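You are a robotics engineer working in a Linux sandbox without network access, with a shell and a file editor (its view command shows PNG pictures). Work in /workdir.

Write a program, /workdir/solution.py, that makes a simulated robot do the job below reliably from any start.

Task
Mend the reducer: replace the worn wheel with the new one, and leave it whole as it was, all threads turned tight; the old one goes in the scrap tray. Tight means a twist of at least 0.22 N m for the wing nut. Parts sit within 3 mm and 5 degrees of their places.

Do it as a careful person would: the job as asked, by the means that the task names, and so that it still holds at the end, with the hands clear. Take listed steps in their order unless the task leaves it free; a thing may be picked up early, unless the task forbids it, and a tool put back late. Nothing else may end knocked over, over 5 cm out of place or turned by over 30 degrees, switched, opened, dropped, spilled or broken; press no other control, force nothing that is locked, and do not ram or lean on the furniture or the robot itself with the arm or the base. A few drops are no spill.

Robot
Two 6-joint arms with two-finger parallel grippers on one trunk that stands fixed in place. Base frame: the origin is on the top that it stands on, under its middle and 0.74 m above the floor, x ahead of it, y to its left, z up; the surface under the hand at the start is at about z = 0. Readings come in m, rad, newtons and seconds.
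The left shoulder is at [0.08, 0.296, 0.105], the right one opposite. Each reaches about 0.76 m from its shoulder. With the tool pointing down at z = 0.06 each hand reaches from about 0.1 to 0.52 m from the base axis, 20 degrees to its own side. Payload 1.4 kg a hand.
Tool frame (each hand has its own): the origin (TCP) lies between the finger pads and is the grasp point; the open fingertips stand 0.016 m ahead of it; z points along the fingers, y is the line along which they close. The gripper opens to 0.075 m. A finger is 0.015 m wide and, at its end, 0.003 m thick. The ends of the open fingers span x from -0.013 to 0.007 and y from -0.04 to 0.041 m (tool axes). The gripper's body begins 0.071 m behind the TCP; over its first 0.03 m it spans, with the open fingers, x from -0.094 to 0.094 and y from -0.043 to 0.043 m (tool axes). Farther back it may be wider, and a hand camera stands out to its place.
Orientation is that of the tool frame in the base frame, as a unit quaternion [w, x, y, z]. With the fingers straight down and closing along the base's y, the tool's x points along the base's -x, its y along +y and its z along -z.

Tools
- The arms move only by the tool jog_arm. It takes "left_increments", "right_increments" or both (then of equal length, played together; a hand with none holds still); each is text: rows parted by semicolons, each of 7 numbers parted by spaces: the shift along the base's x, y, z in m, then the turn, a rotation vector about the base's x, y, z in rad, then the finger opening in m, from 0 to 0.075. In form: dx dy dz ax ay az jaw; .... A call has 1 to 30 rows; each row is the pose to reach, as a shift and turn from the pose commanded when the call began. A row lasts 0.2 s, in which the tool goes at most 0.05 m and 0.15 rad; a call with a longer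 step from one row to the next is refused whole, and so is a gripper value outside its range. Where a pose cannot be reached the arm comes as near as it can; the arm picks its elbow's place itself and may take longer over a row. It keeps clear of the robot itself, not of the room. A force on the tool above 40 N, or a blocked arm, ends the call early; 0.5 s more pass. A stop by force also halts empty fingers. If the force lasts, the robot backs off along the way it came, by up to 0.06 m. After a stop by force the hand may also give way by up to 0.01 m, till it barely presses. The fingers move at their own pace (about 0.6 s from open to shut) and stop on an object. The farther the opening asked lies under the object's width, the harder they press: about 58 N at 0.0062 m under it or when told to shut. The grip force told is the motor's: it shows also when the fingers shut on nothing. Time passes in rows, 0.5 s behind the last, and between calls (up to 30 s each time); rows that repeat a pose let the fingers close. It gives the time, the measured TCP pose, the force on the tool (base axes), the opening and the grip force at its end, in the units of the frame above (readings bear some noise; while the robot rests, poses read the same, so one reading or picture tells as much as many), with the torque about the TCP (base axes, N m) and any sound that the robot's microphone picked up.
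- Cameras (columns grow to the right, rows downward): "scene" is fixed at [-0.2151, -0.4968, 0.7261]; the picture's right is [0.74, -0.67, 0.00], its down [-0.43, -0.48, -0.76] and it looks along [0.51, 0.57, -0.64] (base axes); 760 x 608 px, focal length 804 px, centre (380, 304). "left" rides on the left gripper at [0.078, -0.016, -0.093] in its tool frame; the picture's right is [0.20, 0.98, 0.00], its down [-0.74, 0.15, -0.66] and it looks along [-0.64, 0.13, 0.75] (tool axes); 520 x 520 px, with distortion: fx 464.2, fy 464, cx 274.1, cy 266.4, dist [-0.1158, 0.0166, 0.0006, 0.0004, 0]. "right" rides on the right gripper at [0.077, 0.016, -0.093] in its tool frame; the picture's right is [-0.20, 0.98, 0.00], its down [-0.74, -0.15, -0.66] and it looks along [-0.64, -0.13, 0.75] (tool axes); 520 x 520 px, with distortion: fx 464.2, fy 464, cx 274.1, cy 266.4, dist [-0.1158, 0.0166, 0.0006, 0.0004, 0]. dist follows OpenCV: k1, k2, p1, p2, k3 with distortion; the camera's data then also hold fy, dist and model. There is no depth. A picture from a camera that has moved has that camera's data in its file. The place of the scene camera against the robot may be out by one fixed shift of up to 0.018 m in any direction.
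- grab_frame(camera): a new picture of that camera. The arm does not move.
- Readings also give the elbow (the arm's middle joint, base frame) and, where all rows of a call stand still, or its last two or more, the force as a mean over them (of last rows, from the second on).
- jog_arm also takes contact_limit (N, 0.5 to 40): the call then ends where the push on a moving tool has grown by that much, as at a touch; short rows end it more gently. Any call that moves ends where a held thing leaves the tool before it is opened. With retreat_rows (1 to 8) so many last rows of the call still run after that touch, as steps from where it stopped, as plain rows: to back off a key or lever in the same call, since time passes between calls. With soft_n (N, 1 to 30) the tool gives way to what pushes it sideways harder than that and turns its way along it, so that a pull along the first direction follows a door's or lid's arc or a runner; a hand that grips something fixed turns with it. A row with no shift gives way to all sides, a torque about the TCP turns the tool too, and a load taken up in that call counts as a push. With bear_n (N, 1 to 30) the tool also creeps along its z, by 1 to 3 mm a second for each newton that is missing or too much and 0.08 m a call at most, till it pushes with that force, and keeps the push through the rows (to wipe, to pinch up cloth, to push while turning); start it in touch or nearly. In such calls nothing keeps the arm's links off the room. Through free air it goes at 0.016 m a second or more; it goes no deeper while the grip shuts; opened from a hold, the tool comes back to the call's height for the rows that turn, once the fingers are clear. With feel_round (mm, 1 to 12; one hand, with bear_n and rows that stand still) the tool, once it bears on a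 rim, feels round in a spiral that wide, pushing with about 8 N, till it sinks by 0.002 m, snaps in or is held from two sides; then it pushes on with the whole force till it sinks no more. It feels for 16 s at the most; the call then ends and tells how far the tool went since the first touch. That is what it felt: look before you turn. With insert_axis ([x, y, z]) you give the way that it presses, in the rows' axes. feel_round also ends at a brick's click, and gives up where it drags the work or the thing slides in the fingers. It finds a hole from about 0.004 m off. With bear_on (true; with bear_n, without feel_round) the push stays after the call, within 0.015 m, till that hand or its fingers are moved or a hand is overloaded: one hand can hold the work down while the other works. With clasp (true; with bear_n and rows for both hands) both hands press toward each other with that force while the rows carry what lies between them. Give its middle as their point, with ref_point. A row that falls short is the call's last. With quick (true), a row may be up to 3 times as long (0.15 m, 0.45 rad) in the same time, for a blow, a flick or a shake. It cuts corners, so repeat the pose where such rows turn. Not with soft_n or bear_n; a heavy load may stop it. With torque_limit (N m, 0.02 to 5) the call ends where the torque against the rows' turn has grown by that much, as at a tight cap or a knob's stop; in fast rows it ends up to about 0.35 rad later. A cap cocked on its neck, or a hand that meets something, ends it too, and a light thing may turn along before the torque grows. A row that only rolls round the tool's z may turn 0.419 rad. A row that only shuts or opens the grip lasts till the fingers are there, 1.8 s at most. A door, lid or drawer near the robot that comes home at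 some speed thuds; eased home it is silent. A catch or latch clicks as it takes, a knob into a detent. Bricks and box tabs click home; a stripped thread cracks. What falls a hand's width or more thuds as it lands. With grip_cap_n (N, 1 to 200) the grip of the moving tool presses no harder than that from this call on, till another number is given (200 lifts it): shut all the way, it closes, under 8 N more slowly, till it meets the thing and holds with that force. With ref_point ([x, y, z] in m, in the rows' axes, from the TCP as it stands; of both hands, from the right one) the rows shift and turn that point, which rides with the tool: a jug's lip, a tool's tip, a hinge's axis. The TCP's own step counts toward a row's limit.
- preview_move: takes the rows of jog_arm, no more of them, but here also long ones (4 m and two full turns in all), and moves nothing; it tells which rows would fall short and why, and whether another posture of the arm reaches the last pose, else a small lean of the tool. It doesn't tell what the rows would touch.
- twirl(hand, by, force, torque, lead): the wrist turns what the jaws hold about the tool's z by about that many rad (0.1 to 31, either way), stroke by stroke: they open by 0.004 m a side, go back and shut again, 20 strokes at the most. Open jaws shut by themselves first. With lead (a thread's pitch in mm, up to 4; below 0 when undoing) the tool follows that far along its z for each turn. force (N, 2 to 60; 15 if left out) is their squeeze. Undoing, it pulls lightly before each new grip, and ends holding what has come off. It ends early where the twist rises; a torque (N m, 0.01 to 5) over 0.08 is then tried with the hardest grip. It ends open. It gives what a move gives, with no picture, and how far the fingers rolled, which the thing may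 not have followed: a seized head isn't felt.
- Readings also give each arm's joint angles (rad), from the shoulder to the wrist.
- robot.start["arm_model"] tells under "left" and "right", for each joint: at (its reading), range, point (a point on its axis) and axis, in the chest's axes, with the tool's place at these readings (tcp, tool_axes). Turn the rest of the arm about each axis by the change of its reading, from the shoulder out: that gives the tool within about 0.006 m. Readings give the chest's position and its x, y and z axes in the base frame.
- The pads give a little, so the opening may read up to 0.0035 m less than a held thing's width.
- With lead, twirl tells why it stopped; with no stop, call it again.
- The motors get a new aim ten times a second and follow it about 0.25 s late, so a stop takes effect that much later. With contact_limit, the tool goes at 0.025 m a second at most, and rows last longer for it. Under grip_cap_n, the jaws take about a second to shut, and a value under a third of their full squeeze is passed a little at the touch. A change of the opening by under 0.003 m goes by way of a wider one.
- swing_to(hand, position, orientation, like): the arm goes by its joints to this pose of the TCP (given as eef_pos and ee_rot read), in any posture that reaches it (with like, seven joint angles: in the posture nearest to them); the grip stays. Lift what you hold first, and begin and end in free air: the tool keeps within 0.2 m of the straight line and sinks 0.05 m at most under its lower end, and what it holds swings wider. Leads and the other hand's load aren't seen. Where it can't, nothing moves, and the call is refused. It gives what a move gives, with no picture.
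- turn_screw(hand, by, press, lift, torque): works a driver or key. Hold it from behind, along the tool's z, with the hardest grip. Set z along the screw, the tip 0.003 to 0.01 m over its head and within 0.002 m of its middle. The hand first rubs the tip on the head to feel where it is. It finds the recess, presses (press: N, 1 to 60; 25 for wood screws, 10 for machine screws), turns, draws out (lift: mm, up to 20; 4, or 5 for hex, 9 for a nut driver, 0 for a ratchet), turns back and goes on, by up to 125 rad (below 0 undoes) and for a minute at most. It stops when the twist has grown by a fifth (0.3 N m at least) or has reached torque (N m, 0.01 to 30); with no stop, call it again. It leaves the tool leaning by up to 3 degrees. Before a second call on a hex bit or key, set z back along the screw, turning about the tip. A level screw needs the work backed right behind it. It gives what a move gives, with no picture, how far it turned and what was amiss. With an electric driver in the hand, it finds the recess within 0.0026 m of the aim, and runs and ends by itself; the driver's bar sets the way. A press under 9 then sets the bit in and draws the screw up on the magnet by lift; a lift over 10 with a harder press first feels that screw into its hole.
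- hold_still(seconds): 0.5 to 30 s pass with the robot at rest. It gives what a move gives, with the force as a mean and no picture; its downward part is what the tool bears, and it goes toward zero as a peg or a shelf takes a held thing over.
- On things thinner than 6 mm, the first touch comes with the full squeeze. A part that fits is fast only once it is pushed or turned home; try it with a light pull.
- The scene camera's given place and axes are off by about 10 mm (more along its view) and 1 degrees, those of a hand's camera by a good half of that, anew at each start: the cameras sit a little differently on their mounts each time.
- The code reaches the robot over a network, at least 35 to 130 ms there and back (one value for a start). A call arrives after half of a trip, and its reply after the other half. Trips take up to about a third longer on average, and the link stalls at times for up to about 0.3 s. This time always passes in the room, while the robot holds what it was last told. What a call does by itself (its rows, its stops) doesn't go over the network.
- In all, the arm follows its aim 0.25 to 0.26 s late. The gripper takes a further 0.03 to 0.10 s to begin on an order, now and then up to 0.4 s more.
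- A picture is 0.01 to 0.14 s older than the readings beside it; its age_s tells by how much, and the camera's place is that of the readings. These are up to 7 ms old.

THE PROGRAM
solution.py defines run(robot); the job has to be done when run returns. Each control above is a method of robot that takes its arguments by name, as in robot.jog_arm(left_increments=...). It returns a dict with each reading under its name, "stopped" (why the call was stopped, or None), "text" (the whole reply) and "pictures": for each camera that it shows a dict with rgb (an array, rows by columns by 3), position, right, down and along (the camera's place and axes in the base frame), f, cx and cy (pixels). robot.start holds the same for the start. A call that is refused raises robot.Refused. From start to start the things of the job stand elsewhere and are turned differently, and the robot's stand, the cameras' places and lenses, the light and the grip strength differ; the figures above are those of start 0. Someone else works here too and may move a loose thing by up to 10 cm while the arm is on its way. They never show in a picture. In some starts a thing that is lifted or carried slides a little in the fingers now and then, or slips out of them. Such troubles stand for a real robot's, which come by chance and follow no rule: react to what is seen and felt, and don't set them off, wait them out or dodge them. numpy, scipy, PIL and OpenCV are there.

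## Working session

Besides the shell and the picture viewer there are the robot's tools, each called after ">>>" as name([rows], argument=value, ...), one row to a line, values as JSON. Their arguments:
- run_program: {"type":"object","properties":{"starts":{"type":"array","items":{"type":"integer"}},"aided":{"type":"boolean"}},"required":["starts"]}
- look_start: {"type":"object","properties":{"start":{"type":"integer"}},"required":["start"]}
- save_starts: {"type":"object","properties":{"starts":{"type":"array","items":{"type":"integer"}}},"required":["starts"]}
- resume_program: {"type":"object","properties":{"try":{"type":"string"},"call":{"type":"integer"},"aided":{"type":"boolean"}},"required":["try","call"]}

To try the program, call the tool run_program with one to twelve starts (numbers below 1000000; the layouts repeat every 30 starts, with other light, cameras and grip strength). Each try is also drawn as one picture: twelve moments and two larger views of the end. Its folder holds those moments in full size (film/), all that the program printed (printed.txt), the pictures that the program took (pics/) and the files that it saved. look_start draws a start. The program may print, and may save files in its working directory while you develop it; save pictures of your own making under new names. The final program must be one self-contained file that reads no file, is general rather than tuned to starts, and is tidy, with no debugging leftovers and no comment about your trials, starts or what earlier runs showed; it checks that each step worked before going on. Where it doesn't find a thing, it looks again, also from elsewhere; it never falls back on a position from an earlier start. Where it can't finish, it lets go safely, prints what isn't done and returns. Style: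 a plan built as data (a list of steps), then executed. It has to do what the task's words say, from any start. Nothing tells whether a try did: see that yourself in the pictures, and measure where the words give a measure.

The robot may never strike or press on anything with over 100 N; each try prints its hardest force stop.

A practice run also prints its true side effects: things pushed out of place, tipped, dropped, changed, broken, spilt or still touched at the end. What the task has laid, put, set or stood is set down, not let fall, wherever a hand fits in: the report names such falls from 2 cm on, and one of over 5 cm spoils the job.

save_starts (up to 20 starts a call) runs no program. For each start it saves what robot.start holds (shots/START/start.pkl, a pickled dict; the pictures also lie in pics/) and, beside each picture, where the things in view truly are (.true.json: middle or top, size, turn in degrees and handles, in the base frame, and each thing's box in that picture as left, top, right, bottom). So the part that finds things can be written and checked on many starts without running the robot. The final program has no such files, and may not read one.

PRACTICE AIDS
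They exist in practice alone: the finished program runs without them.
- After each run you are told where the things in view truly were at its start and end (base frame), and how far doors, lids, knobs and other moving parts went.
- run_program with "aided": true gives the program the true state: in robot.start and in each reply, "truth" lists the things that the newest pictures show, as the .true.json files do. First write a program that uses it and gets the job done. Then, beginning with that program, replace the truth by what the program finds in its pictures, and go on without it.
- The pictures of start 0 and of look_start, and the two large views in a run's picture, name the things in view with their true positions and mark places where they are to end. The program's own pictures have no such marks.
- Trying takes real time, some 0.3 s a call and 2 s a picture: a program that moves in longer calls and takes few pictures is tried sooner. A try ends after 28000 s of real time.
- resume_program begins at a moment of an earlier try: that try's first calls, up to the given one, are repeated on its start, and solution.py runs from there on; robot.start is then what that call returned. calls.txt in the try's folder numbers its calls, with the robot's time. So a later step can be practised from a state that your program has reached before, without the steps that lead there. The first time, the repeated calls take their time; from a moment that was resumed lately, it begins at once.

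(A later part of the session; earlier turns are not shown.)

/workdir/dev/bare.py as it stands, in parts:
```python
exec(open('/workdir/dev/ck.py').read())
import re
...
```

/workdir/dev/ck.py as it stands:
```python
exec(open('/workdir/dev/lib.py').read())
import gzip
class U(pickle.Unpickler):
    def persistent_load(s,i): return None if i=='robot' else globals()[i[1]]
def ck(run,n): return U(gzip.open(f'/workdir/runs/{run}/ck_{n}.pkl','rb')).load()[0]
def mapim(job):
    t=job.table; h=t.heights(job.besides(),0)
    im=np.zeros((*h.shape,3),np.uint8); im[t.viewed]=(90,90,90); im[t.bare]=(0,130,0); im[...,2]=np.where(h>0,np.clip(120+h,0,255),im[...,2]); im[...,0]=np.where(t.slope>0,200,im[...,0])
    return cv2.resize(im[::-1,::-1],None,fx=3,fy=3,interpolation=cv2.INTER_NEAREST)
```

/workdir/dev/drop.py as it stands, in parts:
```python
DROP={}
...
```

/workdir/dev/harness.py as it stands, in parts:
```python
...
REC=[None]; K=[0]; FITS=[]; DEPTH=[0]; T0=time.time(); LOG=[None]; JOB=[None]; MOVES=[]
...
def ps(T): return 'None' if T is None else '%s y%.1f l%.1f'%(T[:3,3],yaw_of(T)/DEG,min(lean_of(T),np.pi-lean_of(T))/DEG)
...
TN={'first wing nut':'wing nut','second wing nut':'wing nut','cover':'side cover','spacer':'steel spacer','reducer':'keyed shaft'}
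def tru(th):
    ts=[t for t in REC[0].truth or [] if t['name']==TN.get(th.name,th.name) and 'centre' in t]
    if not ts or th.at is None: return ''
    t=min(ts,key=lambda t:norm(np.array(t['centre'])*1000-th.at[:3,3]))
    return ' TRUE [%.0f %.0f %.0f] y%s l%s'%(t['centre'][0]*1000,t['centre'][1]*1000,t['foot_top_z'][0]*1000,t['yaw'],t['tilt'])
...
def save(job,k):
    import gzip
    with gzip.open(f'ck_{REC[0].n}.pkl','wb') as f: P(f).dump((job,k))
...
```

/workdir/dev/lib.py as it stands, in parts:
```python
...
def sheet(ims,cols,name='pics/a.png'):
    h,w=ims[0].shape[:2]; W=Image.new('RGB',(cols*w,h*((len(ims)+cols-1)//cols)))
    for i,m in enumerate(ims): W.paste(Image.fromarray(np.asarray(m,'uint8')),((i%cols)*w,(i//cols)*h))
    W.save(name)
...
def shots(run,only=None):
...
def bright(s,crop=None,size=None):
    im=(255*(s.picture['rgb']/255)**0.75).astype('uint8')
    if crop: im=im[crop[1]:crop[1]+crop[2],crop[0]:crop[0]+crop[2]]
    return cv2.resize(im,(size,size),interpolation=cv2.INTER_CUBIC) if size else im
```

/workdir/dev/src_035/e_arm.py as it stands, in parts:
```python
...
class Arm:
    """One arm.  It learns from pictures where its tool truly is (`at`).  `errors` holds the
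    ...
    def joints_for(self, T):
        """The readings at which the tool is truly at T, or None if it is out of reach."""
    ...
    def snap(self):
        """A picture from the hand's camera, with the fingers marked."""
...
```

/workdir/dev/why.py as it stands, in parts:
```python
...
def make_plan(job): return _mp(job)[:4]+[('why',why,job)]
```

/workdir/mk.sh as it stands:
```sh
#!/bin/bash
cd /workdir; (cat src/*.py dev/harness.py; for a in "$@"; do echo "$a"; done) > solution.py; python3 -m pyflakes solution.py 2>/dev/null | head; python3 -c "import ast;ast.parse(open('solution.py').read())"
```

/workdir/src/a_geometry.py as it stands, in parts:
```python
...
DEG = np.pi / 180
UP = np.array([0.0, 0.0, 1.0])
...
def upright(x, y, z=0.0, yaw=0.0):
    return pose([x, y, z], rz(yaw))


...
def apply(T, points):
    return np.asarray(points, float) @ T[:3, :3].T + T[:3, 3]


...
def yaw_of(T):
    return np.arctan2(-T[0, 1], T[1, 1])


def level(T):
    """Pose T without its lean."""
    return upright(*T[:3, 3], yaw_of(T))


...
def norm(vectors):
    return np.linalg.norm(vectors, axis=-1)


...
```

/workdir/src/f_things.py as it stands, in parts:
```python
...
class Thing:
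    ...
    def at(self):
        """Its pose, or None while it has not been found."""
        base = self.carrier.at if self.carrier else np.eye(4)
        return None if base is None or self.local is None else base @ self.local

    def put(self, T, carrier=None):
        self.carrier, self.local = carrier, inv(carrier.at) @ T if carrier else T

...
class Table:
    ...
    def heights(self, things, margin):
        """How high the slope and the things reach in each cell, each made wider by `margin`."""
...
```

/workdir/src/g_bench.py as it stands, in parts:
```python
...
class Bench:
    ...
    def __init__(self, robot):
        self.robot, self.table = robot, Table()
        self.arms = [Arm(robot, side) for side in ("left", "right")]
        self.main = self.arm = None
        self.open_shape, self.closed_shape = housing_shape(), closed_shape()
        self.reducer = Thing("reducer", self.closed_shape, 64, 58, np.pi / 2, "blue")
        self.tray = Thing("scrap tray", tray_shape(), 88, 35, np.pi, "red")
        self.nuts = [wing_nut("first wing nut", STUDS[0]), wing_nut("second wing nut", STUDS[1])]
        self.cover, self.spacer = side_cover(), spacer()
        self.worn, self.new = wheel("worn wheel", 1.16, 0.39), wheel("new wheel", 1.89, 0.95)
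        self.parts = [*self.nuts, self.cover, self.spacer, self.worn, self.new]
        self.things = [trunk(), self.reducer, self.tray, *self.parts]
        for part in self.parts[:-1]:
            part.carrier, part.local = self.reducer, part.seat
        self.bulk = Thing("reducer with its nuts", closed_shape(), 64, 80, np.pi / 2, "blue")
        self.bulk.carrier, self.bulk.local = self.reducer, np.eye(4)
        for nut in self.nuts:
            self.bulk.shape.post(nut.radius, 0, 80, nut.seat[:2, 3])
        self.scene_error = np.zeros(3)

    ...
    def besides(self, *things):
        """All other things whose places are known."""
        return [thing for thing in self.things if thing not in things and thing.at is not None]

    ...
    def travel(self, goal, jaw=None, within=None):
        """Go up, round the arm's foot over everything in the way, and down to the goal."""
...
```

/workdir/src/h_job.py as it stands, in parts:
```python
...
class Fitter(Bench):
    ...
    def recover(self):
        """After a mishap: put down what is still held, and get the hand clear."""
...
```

```bash
cd /workdir && cat > dev/way.py <<'E'
exec(open('/workdir/dev/ck.py').read())
def replay(run,ckn,n,n2,name):
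    j=ck(run,ckn); S=shots(run,{n,n2}); s=S[n]
    for t in j.things: t.put(s.things[t.name])
    arm=j.arm=next(a for a in j.arms if a.side==s.side); arm.q=s.q; arm.width=s.width
    part=next(t for t in j.things if t.name==name); part.put(part.at,arm)
    q=arm.q; arm.q=S[n2].q; goal=arm.at; arm.q=q
    got=[]
    arm.go=lambda *p,**k: got.extend(p)
    j.travel(goal)
    print(run,[(t.name,t.at[:3,3]) for t in j.things])
    h=j.table.heights(j.besides(part),0)
    for T in got[1:]:
        P=apply(T@part.local,part.hull)
        hi=np.argwhere(h>0); C=j.table.places[h>0]+h[h>0][:,None]*UP
        d=np.hypot(norm(C[:,None,:2]-P[None,:,:2]),np.maximum(P[None,:,2]-C[:,None,2],0)).min()
        print(T[:3,3],'%.0f'%(yaw_of(T)/DEG),'dist %.0f'%d,arm.joints_for(T))
replay('038_start270',239,276,278,'new wheel')
replay('038_start279',254,283,285,'new wheel')
E
python3 dev/way.py; grep -E "^ *(27[5-8])\b" runs/038_start270/calls.txt
```

```text
038_start270 [('trunk', array([0., 0., 0.])), ('reducer', array([220.07, 159.09,   0.  ])), ('scrap tray', array([198.87, -59.04,   1.87])), ('first wing nut', array([270.91, 444.5 ,   2.28])), ('second wing nut', array([214.51, 499.59,   1.66])), ('cover', array([295.74, 308.69,   0.71])), ('spacer', array([170.61, 567.89,   3.64])), ('worn wheel', array([198.01, -60.98,   6.56])), ('new wheel', array([ 68.67, 167.4 ,  10.42]))]
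[ 68.59 168.03  86.73] -71 dist 69 [ 1.44 -0.37  2.27  1.23  1.5   0.27]
[ 85.35 158.54  86.73] -59 dist 52 [ 1.31 -0.33  2.24  1.22  1.5   0.35]
[104.32 151.28  86.73] -47 dist 32 [ 1.18 -0.28  2.22  1.2   1.5   0.43]
[125.2  146.63 102.62] -35 dist 21 [ 1.05 -0.25  2.13  1.26  1.5   0.51]
[147.62 144.91 102.68] -24 dist 18 [ 0.93 -0.21  2.1   1.25  1.5   0.6 ]
[171.17 146.42 140.27] -12 dist 21 [ 0.81 -0.18  1.92  1.39  1.5   0.68]
[195.41 151.37 140.32] 0 dist 18 [ 0.69 -0.14  1.9   1.38  1.5   0.77]
[219.84 159.93 140.4 ] 12 dist 18 [ 0.57 -0.11  1.87  1.38  1.5   0.86]
[219.84 159.93 136.48] 12 dist 14 [ 0.57 -0.11  1.88  1.37  1.51  0.86]
038_start279 [('trunk', array([0., 0., 0.])), ('reducer', array([237.91, 145.57,   0.  ])), ('scrap tray', array([194.28, -83.96,   2.12])), ('first wing nut', array([275.83, 437.27,   1.34])), ('second wing nut', array([224.05, 496.58,   0.5 ])), ('cover', array([294.79, 300.41,  -0.22])), ('spacer', array([155.58, 539.78,   1.19])), ('worn wheel', array([193.18, -85.02,   6.62])), ('new wheel', array([116.01, 155.44,  10.38]))]
[115.95 155.58  87.13] -48 dist 41 [ 1.11 -0.29  2.22  1.28  1.59  0.25]
[137.38 147.39 102.73] -38 dist 27 [ 1.   -0.23  2.12  1.33  1.59  0.31]
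[160.93 142.18 102.89] -28 dist 18 [ 0.9  -0.17  2.07  1.32  1.59  0.38]
[186.2  140.27 140.42] -19 dist 23 [ 0.79 -0.12  1.88  1.46  1.59  0.44]
[212.75 141.95 140.6 ] -9 dist 18 [ 0.69 -0.06  1.82  1.45  1.59  0.51]
[240.1  147.44 140.77] 1 dist 18 [ 0.59 -0.    1.77  1.45  1.59  0.58]
[240.1  147.44 137.16] 1 dist 14 [0.59 0.01 1.77 1.45 1.59 0.58]
275 386.0 s jog_arm
276 386.0 s grab_frame
277 390.3 s jog_arm
278 390.4 s grab_frame
```

```bash
cd /workdir && cat > dev/split.py <<'E'
_go=Arm.go
def go(s,*poses,**k):
    j=JOB[0]
    if not hasattr(j.table,'green'): j.table.green=j.table.bare.copy()
    if j.held is j.new and len(poses)>5 and k.get('quick') is False:
        for T in poses[1:]:
            _go(s,T); s.snap(); print(REC[0].n,ps(s.at),tru(j.new),REC[0].last[s.side+'_force'])
        raise SystemExit
    return _go(s,*poses,**k)
Arm.go=go
E
./mk.sh "RESUME=('038_start270',239)" "UNTIL=11" "$(cat dev/split.py)"
```

```text
(no output)
```

>>> resume_program(try="038_start270", call=239, aided=true)

```text
start 270: the program ran to its end; ended at 395 s after 54 calls; force stops 0; side effects: wg wheel is still touched; picture: runs/039_start270/film.png
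truly, at the start (base frame, m): keyed shaft middle [0.22, 0.15, 0.047], turned -180.0 degrees; new wheel middle [0.069, 0.161, 0.016], turned 97.0 degrees; side cover middle [0.22, 0.15, 0.061], turned -90.0 degrees; wing nut middle [0.18, 0.19, 0.069], turned -90.0 degrees; wing nut middle [0.26, 0.11, 0.069], turned -90.0 degrees; scrap tray top [0.194, -0.069, 0.004], turned 83.0 degrees; leaflet middle [0.49, 0.27, 0.133], turned -88.0 degrees; reducer housing middle [0.227, 0.14, 0.036], turned -90.0 degrees; scrap tray middle [0.194, -0.069, 0.018], turned 83.0 degrees
truly, at the end (base frame, m): keyed shaft middle [0.22, 0.15, 0.047], turned 180.0 degrees; new wheel middle [0.225, 0.151, 0.121], turned 180.0 degrees; steel spacer middle [0.179, 0.559, 0.006], turned 19.0 degrees; side cover middle [0.298, 0.298, 0.013], turned -51.0 degrees; wing nut middle [0.277, 0.433, 0.011], turned 29.0 degrees; wing nut middle [0.221, 0.489, 0.011], turned -131.0 degrees; worn wheel middle [0.193, -0.07, 0.02], turned 163.0 degrees; scrap tray top [0.194, -0.069, 0.004], turned 83.0 degrees; reducer housing middle [0.227, 0.141, 0.036], turned -90.0 degrees; scrap tray middle [0.194, -0.069, 0.018], turned 83.0 degrees; leaflet middle [0.49, 0.27, 0.133], turned -88.0 degrees
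277 [ 68.4 169.7  87.5] y-71.0 l0.6  TRUE [70 158 37] y97.0 l30 [0.2, 0.7, -6.1]
279 [ 83.7 161.3  83.8] y-59.5 l0.4  TRUE [87 150 34] y108.0 l29 [-1.3, 2.2, -5.8]
281 [103.6 151.3  84.2] y-47.6 l0.3  TRUE [108 140 34] y121.0 l29 [-1.5, 3.9, -7.2]
283 [124.1 147.8 100.4] y-35.8 l0.2  TRUE [130 137 50] y132.0 l29 [-2.4, 0.6, -5.7]
285 [147.5 147.  100.9] y-23.5 l0.5  TRUE [153 137 51] y144.0 l29 [0.5, -1.1, -4.7]
287 [170.2 148.1 138.4] y-11.8 l0.4  TRUE [176 139 89] y156.0 l29 [-2.9, 2.8, -7.8]
289 [194.8 151.3 139.4] y-0.3 l0.1  TRUE [201 143 90] y168.0 l29 [-2.4, 0.3, -6.8]
291 [219.7 158.6 139.8] y11.8 l0.1  TRUE [226 151 90] y180.0 l29 [-3.4, 1.2, -6.9]
293 [218.8 158.8 139.2] y12.1 l0.6  TRUE [225 151 89] y180.0 l29 [-0.6, 0.6, -5.8]
```

```bash
cd /workdir && grep -v preview runs/039_start270/log.txt | tail -8 | cut -c1-200; ls runs/039_start270/film runs/039_start270/pics | tail -60 | tr '\n' ' '; python3 - <<'E'
exec(open('/workdir/dev/ck.py').read())
S=shots('039_start270',set(range(268,280)))
sheet([bright(s,size=400) for s in S.values()],3); print(list(S))
E
```

```text
[268 380s]   travel  left hand [ 67.7 166.8  58.7] y-71.3 l0.3 w 44.9 calls 1
[269 380s]   follow True sc 0.80 n213 new wheel [ 68.6 166.7   0.1] y99.1 l0.0 TRUE [69 161 0] y97.0 l0
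[271 381s]   follow True sc 0.80 n200 new wheel [ 68.2 166.9   0.5] y99.0 l0.0 TRUE [69 161 0] y97.0 l0
[273 384s]   shut  left hand [ 68.5 168.4  33.5] y-71.0 l0.4 w 29.3 calls 1 new wheel [ 68.2 166.9   0.5] y99.0 l0.0
[273 384s]  grasp  new wheel [ 68.2 166.9   0.5] y99.0 l0.0
[275 385s]  check_hold  sc 0.86/0.85/0.85/0.86/0.84/0.85 n177 local [-1.3 -0.2 33.1] rot [0.3 0.4] new wheel [ 68.2 168.7  10.5] y98.9 l0.3 TRUE [69 162 10] y97.0 l0
[275 385s] take  new wheel [ 68.2 168.7  10.5] y98.9 l0.3
[275 385s] slide_on new wheel [220.1 159.1  18. ] y-178.3 l0.0 ...
runs/039_start270/film: 00_0s.png 01_24s.png 02_42s.png 03_71s.png 04_92s.png 05_124s.png 06_148s.png 07_188s.png 08_225s.png 09_280s.png 10_331s.png 11_395s.png  runs/039_start270/pics: 277_left.json 277_left.png 279_left.json 279_left.png 281_left.json 281_left.png 307_left.json 307_left.png 309_left.json 309_left.png 313_left.json 313_left.png 315_left.json 315_left.png 318_left.json 318_left.png 320_left.json 320_left.png 322_left.json 322_left.png 324_left.json 324_left.png 326_left.json 326_left.png 328_left.json 328_left.png 330_left.json 330_left.png 332_left.json 332_left.png [269, 271, 275, 277, 279]
```

View /workdir/pics/a.png

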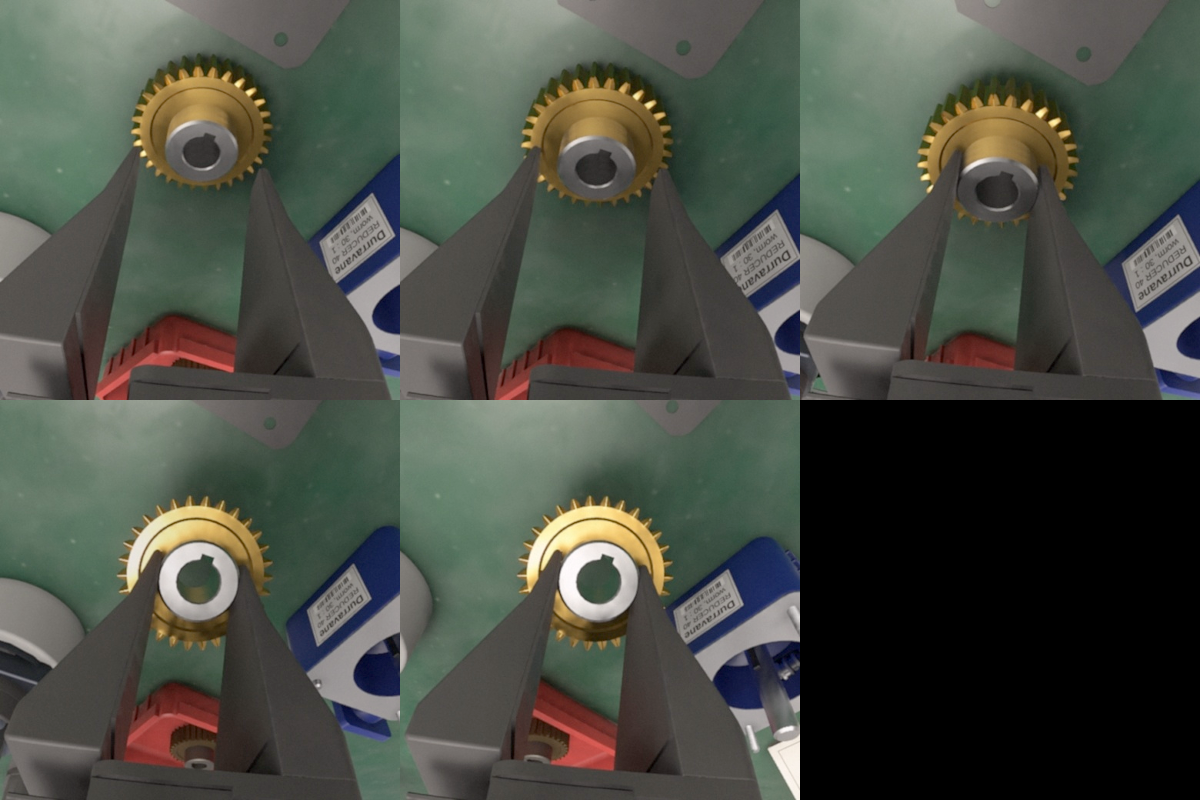

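View /workdir/runs/039_start270/film.png

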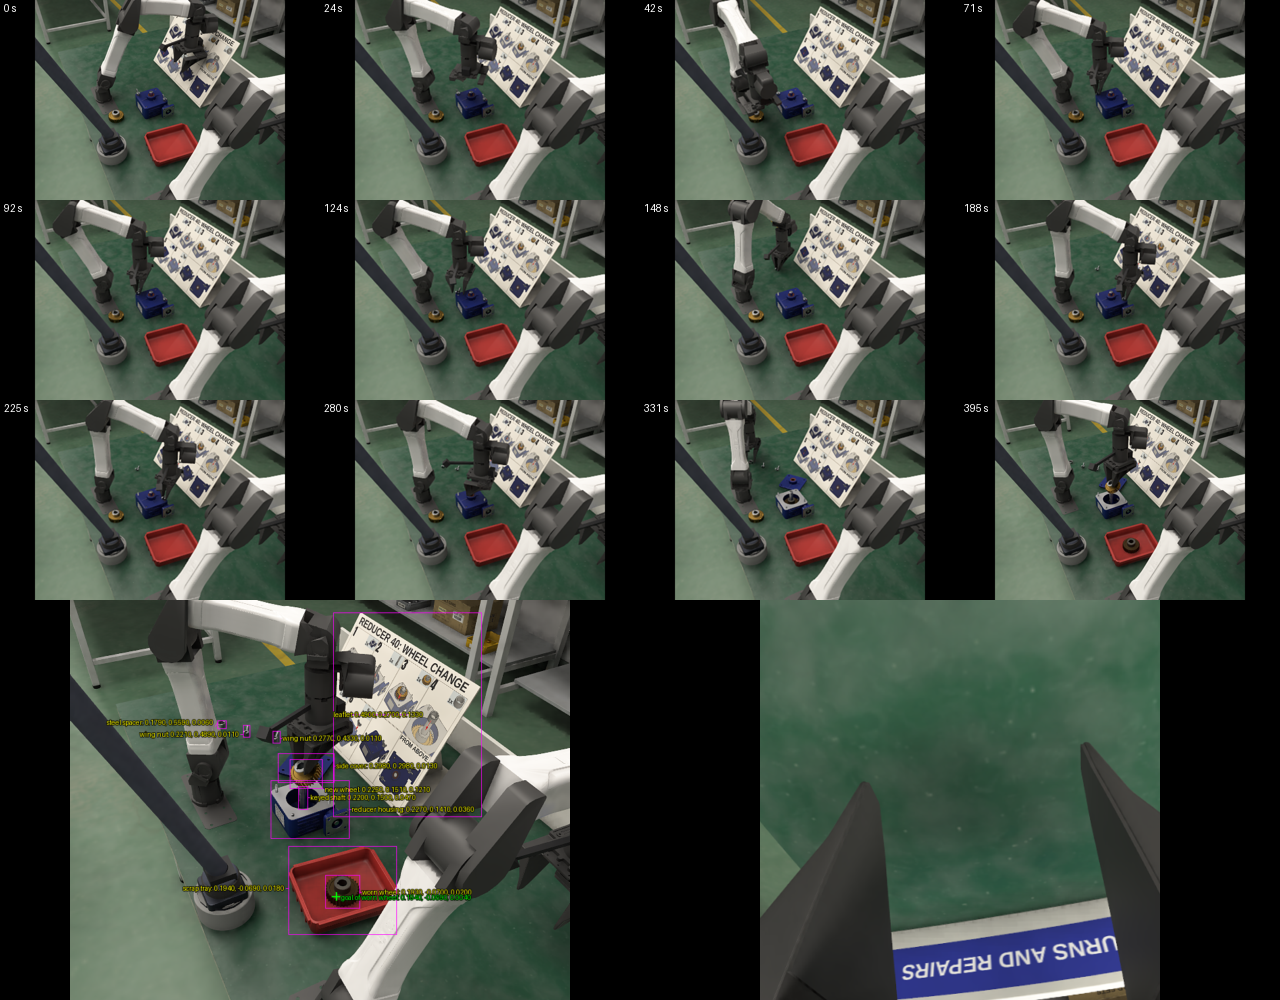

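```bash
cd /workdir && for r in 029_96 037_69 029_102 034_224 030_142 023_53 030_144; do echo "== $r"; grep -v preview_move runs/${r/_/_start}/log.txt | grep -B3 -A14 -E "! jog_arm.*left the tool" | grep -E "left the tool|TRUE|set_down|slide_on|feed" | grep -v TROUBLE | grep -vE "sight|scrap tray" | sed -E 's/ +/ /g; s/ l0.0//g; s/sc [0-9./]+ //; s/local.*rot \[[^]]*\]//' | cut -c1-150 | head -8; done
```

```text
== 029_96
[269 406s] check_hold n177  worn wheel [110.1 -29.2 8.7] y-30.5 l0.1 TRUE [117 -25 8] y150.0 l0
[269 406s] set_down worn wheel [ 211.9 -259.9 2.2] y-92.5 ...
[270 408s] ! jog_arm: stopped in row 7 (right hand): the held thing left the tool; the commanded pose is now the measured one
[276 417s] recognise True n137 worn wheel [111.6 -28.1 -1.6] y-43.1 TRUE [117 -26 0] y149.0 l0
[278 419s] recognise True n218 worn wheel [111.2 -29.8 0.3] y-42.6 TRUE [117 -26 0] y149.0 l0
[312 452s] check_hold n178  new wheel [ 85.7 -123.3 9.7] y174.2 l0.2 TRUE [92 -119 9] y174.0 l0
[312 452s] set_down new wheel [112. -32. 0.] y170.0 ...
[313 454s] ! jog_arm: stopped in row 9 (right hand): the held thing left the tool; the commanded pose is now the measured one
== 037_69
[74 68s] set_down new wheel [268. 272. 0.] y-180.0 ...
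[75 70s] ! jog_arm: stopped in row 7 (left hand): the held thing left the tool; the commanded pose is now the measured one
[80 76s] on_peg False n0 new wheel [158.7 163.5 97.9] y143.9 TRUE [98 163 0] y130.0 l0
== 029_102
[297 444s] check_hold n173  new wheel [241.9 -29.4 10.4] y-101.2 l0.6 TRUE [259 -18 8] y-101.0 l1
[297 444s] slide_on new wheel [205.5 139.6 18. ] y179.6 ...
[298 446s] ! jog_arm: stopped in row 12 (left hand): the held thing left the tool; the commanded pose is now the measured one
[302 451s] recognise True n174 new wheel [243. 0.4 -0.3] y-116.6 TRUE [259 12 0] y-116.0 l0
[304 453s] recognise True n218 new wheel [242.4 0.2 0.6] y-116.6 TRUE [259 12 0] y-116.0 l0
[311 458s] follow True n211 new wheel [242.2 0.4 1.2] y-116.8 TRUE [259 12 0] y-116.0 l0
== 034_224
[181 322s] feed True to 55.9 calls 1 cover [233.7 54.6 54.6] y0.0 l0.4
[182 324s] ! jog_arm: stopped in row 3 (left hand): the held thing left the tool; the commanded pose is now the measured one
[188 331s] on_peg True n214 cover [234. 54.1 48. ] y-0.0 TRUE [220 50 48] y-90.0 l0
[190 333s] on_peg True n241 cover [234. 54.1 47.9] y0.1 TRUE [220 50 48] y-90.0 l0
[313 483s] check_hold failed 0.13/0.26/0.25/0.26/0.23/0.28 TRUE [201 16 48] y-173.0 l10
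[314 484s] ! jog_arm: stopped in row 1 (left hand): the held thing left the tool; the commanded pose is now the measured one
[319 490s] key_turn 18 seat -180 TRUE [220 50 4] y180.0 l0
[321 493s] on_peg False n159 new wheel [234.7 54.2 109.7] y-179.2 TRUE [201 16 48] y-173.0 l10
== 030_142
[181 316s] check_hold n225  cover [221.8 50.2 92.6] y0.3 l0.2 TRUE [220 51 92] y-90.0 l0
[181 316s] set_down cover [292. 272. 0.] y40.0 ...
[182 319s] ! jog_arm: stopped in row 11 (left hand): the held thing left the tool; the commanded pose is now the measured one
[186 323s] recognise False n182 cover [264. 120. 0.] y24.4 TRUE [256 134 -3] y-91.0 l41
[188 326s] recognise False n189 cover [280. 128. 0.] y24.4 TRUE [256 134 -3] y-91.0 l41
[190 328s] recognise False n210 cover [304. 48. 0.] y24.4 TRUE [256 134 -3] y-91.0 l41
[192 331s] recognise False n209 cover [296. 96. 0.] y24.4 TRUE [256 134 -3] y-91.0 l41
== 023_53
[256 382s] feed True to 26.4 calls 1 worn wheel [222.2 55. 22.8] y0.5 l0.1
[257 383s] feed True to 37.5 calls 1 worn wheel [222.5 55.5 32.7] y0.6 l0.5
[258 385s] feed True to 48.6 calls 1 worn wheel [223.2 54.4 48.2] y0.6 l0.4
[259 386s] ! jog_arm: stopped in row 3 (left hand): the held thing left the tool; the commanded pose is now the measured one
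[263 390s] on_peg True n163 worn wheel [223.2 54.6 17.9] y2.8 TRUE [220 50 18] y-178.0 l0
[277 403s] feed True to 25.9 calls 1 worn wheel [222.4 55.2 23.2] y2.5 l0.4
== 030_144
[182 304s] feed True to 55.8 calls 1 cover [223.5 151.9 55.5] y0.2 l0.4
[183 305s] feed True to 65.1 calls 1 cover [222.4 152. 67.1] y0.2 l0.2
[184 306s] ! jog_arm: stopped in row 2 (left hand): the held thing left the tool; the commanded pose is now the measured one
[188 310s] on_peg True n228 cover [223.6 151.7 48. ] y-0.0 TRUE [220 150 48] y-90.0 l0
[205 328s] check_hold n237  cover [224. 151.3 92.5] y0.1 l0.1 TRUE [221 149 92] y-90.0 l0
[205 328s] set_down cover [268. 404. 0.] y60.0 ...
[206 330s] ! jog_arm: stopped in row 10 (left hand): the held thing left the tool; the commanded pose is now the measured one
[210 335s] recognise False n176 cover [272. 232. 0.] y34.4 TRUE [269 207 -6] y-70.0 l43
```

```bash
cd /workdir && cat dev/drop.py dev/drop2.py; sed -n 323,380p src/b_vision.py; sed -n 59,120p src/c_shapes.py; grep -h "===== 8" runs/038_start*/log.txt | cut -c1-30 | tr '\n' ' '
```

```text
DROP={}
_send=Arm.send
def send(s,aims,**k):
    job=JOB[0]; part=job and job.held
    if part and part.name in DROP:
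        d,c=DROP[part.name],job.reducer.at[:2,3]; off=s.at[:2,3]-s.read[:2,3]
        ds=[norm(s.at[:2,3]-c)]+[norm(a[:2,3]+off-c) for a,_ in aims]
        i=next((i for i in range(len(aims)) if (ds[i]-d)*(ds[i+1]-d)<=0),None)
        if i is not None:
            del DROP[part.name]; log('DROP',part.name,d,'row',i,'%.0f %.0f'%(ds[i],ds[i+1]))
            _send(s,aims[:i]+[(a,part.width+14) for a,_ in aims[i:i+2]],**k)
            raise Trouble('test drop')
    return _send(s,aims,**k)
Arm.send=send
def true_of(th):
    return next((t for t in REC[0].truth or [] if t['name']==TN.get(th.name,th.name) and 'centre' in t),None)
_attempt=attempt; RNG=[None]
def attempt(job,name,action,*args):
    r=REC[0]
    if RNG[0] is None: RNG[0]=np.random.default_rng(int(abs(r.start['left_eef_pos'][0]*1e4+r.start['right_eef_pos'][1]*1e7)))
    DROP.clear()
    if args and args[0] in(job.cover,job.worn,job.new) and not name.startswith('find'): DROP[args[0].name]=RNG[0].uniform(10,110)
    ok=_attempt(job,name,action,*args)
    if not ok and name.startswith('put the worn'): print('SKIPPED'); return True
    return ok

def any_pose(views, patches, part):
    """The best fit of a part that may lie in any way, on the table or on the reducer,
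    from several pictures and the patches of its colour in them."""
    def merit(fit):
        shares = [enclosed(patch, shot.pixels(apply(fit.at, shape.edges[:, :3])))
                  for (shot, _), patch in zip(views, patches)]
        return (fit.score - 0.2) * fit.count * np.mean(shares) ** 2
    shape, corners, fits = part.all_round, np.vstack(part.shape.bodies), []
    middle = (corners.min(0) + corners.max(0)) / 2
    for (shot, others), patch in zip(views, patches):
        if not len(patch):
            continue
        guesses = [inv(shot.camera) @ pose(shot.on_level(patch.mean(0), z)[0], R) @ pose(-middle)
                   for R in part.attitudes() for z in (np.max((middle - corners) @ R[2]), 75)]
        outlines = [traced(shot, shape, guess)[1:] for guess in guesses]
        found = [(score * enclosed(patch, outlines[k][0] + shift) ** 2, k, shift)
                 for score, k, shift in slide(shot, outlines, part.radius + 10)]
        for _, k, shift in sorted(found, reverse=True)[:10]:
            T = shot.camera @ swung(shot, guesses[k], middle, shift)
            T = refined([(shot, others)], shape, T, [10] * 6, reaches=(8, 6, 4, 3, 2)).at
            fits.append(refined(views, shape, T, [10] * 6, reaches=(12, 8, 6, 4, 3, 2, 2)))
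    for _ in range(2):
        best = max(fits, key=merit).at
        fits += [refined(views, shape, best @ pose(middle, rot(turn)) @ pose(-middle), [10] * 6,
                         reaches=(10, 8, 6, 4, 3, 2, 2)) for turn in np.r_[np.eye(3), -np.eye(3)] * [0.17, 0.17, 0.08]]
    return max(fits, key=merit)


def keyway_turn(shot, T):
    """By how many teeth (as an angle) a wheel's keyway lies off the x axis of its pose T."""
    grey, turns = shot.rgb.mean(2) + 10, np.arange(30) * 12 * DEG

    def brightness(radius):
        patch = box((radius - 0.4, radius, radius + 0.4), np.linspace(-1.5, 1.5, 5), [32])
        return np.log(sample(grey, shot.pixels(apply(T, [patch @ rz(a).T for a in turns]))))
    slot, face = brightness(9.1), brightness(11.8)
    return turns[np.argmax(np.abs(face - slot).mean(1) + 0.5 * (face - slot).mean(1))]


def key_turn(shot, T):
    """By what angle the dark key on the bare shaft lies off the x axis of a wheel's seat T; 0 if it does not show."""
    grey, turns = shot.rgb.max(2) + 10, np.arange(-45, 46) * DEG

    def brightness(across):
        patch = box([9.3], across, range(3, 16, 2))
        return np.log(sample(grey, shot.pixels(apply(T, [patch @ rz(a).T for a in turns])))).mean(1)
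    contrast = brightness((-2.7, 2.7)) - brightness((-1.2, 0, 1.2))
    return turns[np.argmax(contrast)] if contrast.max() > 0.3 else 0


def closed_shape():
    """The reducer with its cover on."""
    shape = housing_shape().add(cover_shape(holes=False), upright(0, 0, 48))
    for at in DOWELS:
        shape.circle(2, 57.25, at, 12)
    return shape


def wheel_shape(root, crest):
    """A wheel with its keyway along x; root and crest are half the width of a tooth."""
    shape = Shape().circle(15, 30.93, count=48, seen_from=1).circle(14.15, 32, count=48, seen_from=-1)
    shape.line(ring(7.98, 31.87, count=36)[2:-1], 9, seen_from=1)
    shape.line(ring(7.69, 31.17, count=36)[2:-1], 9, seen_from=-1)
    shape.line([(8.4, -2.28, 32), (10, -2.28, 32), (10, 2.28, 32), (8.4, 2.28, 32)], 0.45)
    for k in range(30):
        R = rz((12 * k - 0.4) * DEG).T
        for side in (-1, 1):
            shape.line(np.array([(28, side * root, 16.6), (30.6, side * crest, 16.6)]) @ R, 1.3, seen_from=UP)
    return shape.post(14.5, 16, 31).post(27, 0, 16)


def fallen_wheel_shape(root, crest):
    """A wheel with the edges of its side and its underside too."""
    shape = wheel_shape(root, crest).circle(15, 0, count=48).circle(7.8, 0, count=32).circle(15, 16.6, count=48)
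    for k in range(30):
        R = rz((12 * k - 0.4) * DEG).T
        for side in (-1, 1):
            shape.line(np.array([(28, side * root, 0), (30.6, side * crest, 0)]) @ R, 1.3, seen_from=-UP)
            shape.line(box([30.6], [side * crest], (1, 16)) @ R, 5, seen_from=R[0])
    return shape


def spacer_shape():
    shape = Shape().circle(11, 11.55, count=40, seen_from=1).circle(10.68, 12, count=40, seen_from=-1)
    shape.circle(7.88, 11.5, count=32, seen_from=1).circle(7.7, 11.22, count=32, seen_from=-1)
    return shape.circle(11, 0.5, seen_from=1).post(10.8, 0, 11)


def nut_shape():
    """A wing nut with its wings along x."""
    shape = Shape().circle(7, 11.1, count=32, seen_from=1).circle(6.12, 12.3, count=32, seen_from=-1)
    shape.circle(3.5, 11.86, count=20).circle(6.9, 0.2, seen_from=1)
    wing = [(6, 4), (12.5, 7), (17.8, 15), (16.3, 20.8), (12.2, 21.3), (5.3, 12)]
    for end in (-1, 1):
        top = np.array([(11.95, -1.78, 21.56), (16.86, -1.78, 21.09), (16.86, 1.78, 21.09), (11.95, 1.78, 21.56)])
        shape.line(top * [end, 1, 1], 1, True)
        for side in (-1.6, 1.6):
            shape.line([(5.25 * end, side, 13.5), (11.95 * end, side, 21.56)], 1.5)
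        shape.body([(x * end, y, z) for x, z in wing for y in (-1.4, 1.4)])
    return shape.post(6.8, 0, 10.3)


def tray_shape():
    shape = Shape()
    for k, (half, length) in enumerate([(62, 68), (77, 53)] * 2):
        R = rz(k * np.pi / 2).T
        shape.line(box([half], (-length, length), [35]) @ R, 4)
        shape.line(box([half + 6.8], (-length, length), [34.5]) @ R, 2, seen_from=0.1 * UP - R[0])
        shape.body(box((half + 0.5, half + 6), (-length - 9, length + 9), (0, 34)) @ R)
    return shape.body(box((-62, 62), (-77, 77), (0, 4)))


[199 335s] ===== 8 take off th [207 335s] ===== 8 take off th [193 322s] ===== 8 take off th [197 316s] ===== 8 take off th [202 330s] ===== 8 take off th [183 299s] ===== 8 take off th [232 365s] ===== 8 take off th [195 325s] ===== 8 take off th [253 377s] ===== 8 take off th [205 342s] ===== 8 take off th [197 323s] ===== 8 take off th 
```

```bash
cd /workdir && cat > dev/drop3.py <<'E'
_attempt=attempt; RNG=[None]
def attempt(job,name,action,*args):
    r=REC[0]
    if RNG[0] is None: RNG[0]=np.random.default_rng(int(abs(r.start['left_eef_pos'][0]*1e4+r.start['right_eef_pos'][1]*1e7)))
    DROP.clear()
    if not(args and args[0] in(*job.nuts,job.spacer)): return _attempt(job,name,action,*args)
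    part=args[0]; d=DROP[part.name]=RNG[0].uniform(15 if part is job.spacer else 62,210)
    def act(part):
        try: action(part)
        except Trouble as t:
            if 'test drop' not in str(t): raise
            at=part.at
            job.arm.go(job.arm.jaw,free=False); job.put(part,level(part.at)); job.recover()
            r.hold_still(seconds=3)
            T=[]
            for cam in (job.arm.side,'scene'):
                r.grab_frame(camera=cam); T+=[t for t in r.truth if t['name']==TN[part.name] and 'centre' in t]
            save(job,[s[0] for s in make_plan(job)].index(name))
            print(r.n,part.name[:6],'from',np.round(at[:3,3]),{(*[round(1000*c) for c in t['centre']],t['tilt']) for t in T if t['centre'][2]!=0.069})
            if T: job.put(part,upright(*1000*np.array(min(T,key=lambda t:norm(1000*np.array(t['centre'][:2])-at[:2,3])+999*(t['centre'][2]==0.069))['centre'][:2]),0))
    return _attempt(job,name,act,*args)
E
./mk.sh "UNTIL=9" "$(cat dev/drop.py dev/drop3.py)"
```

```text
(no output)
```

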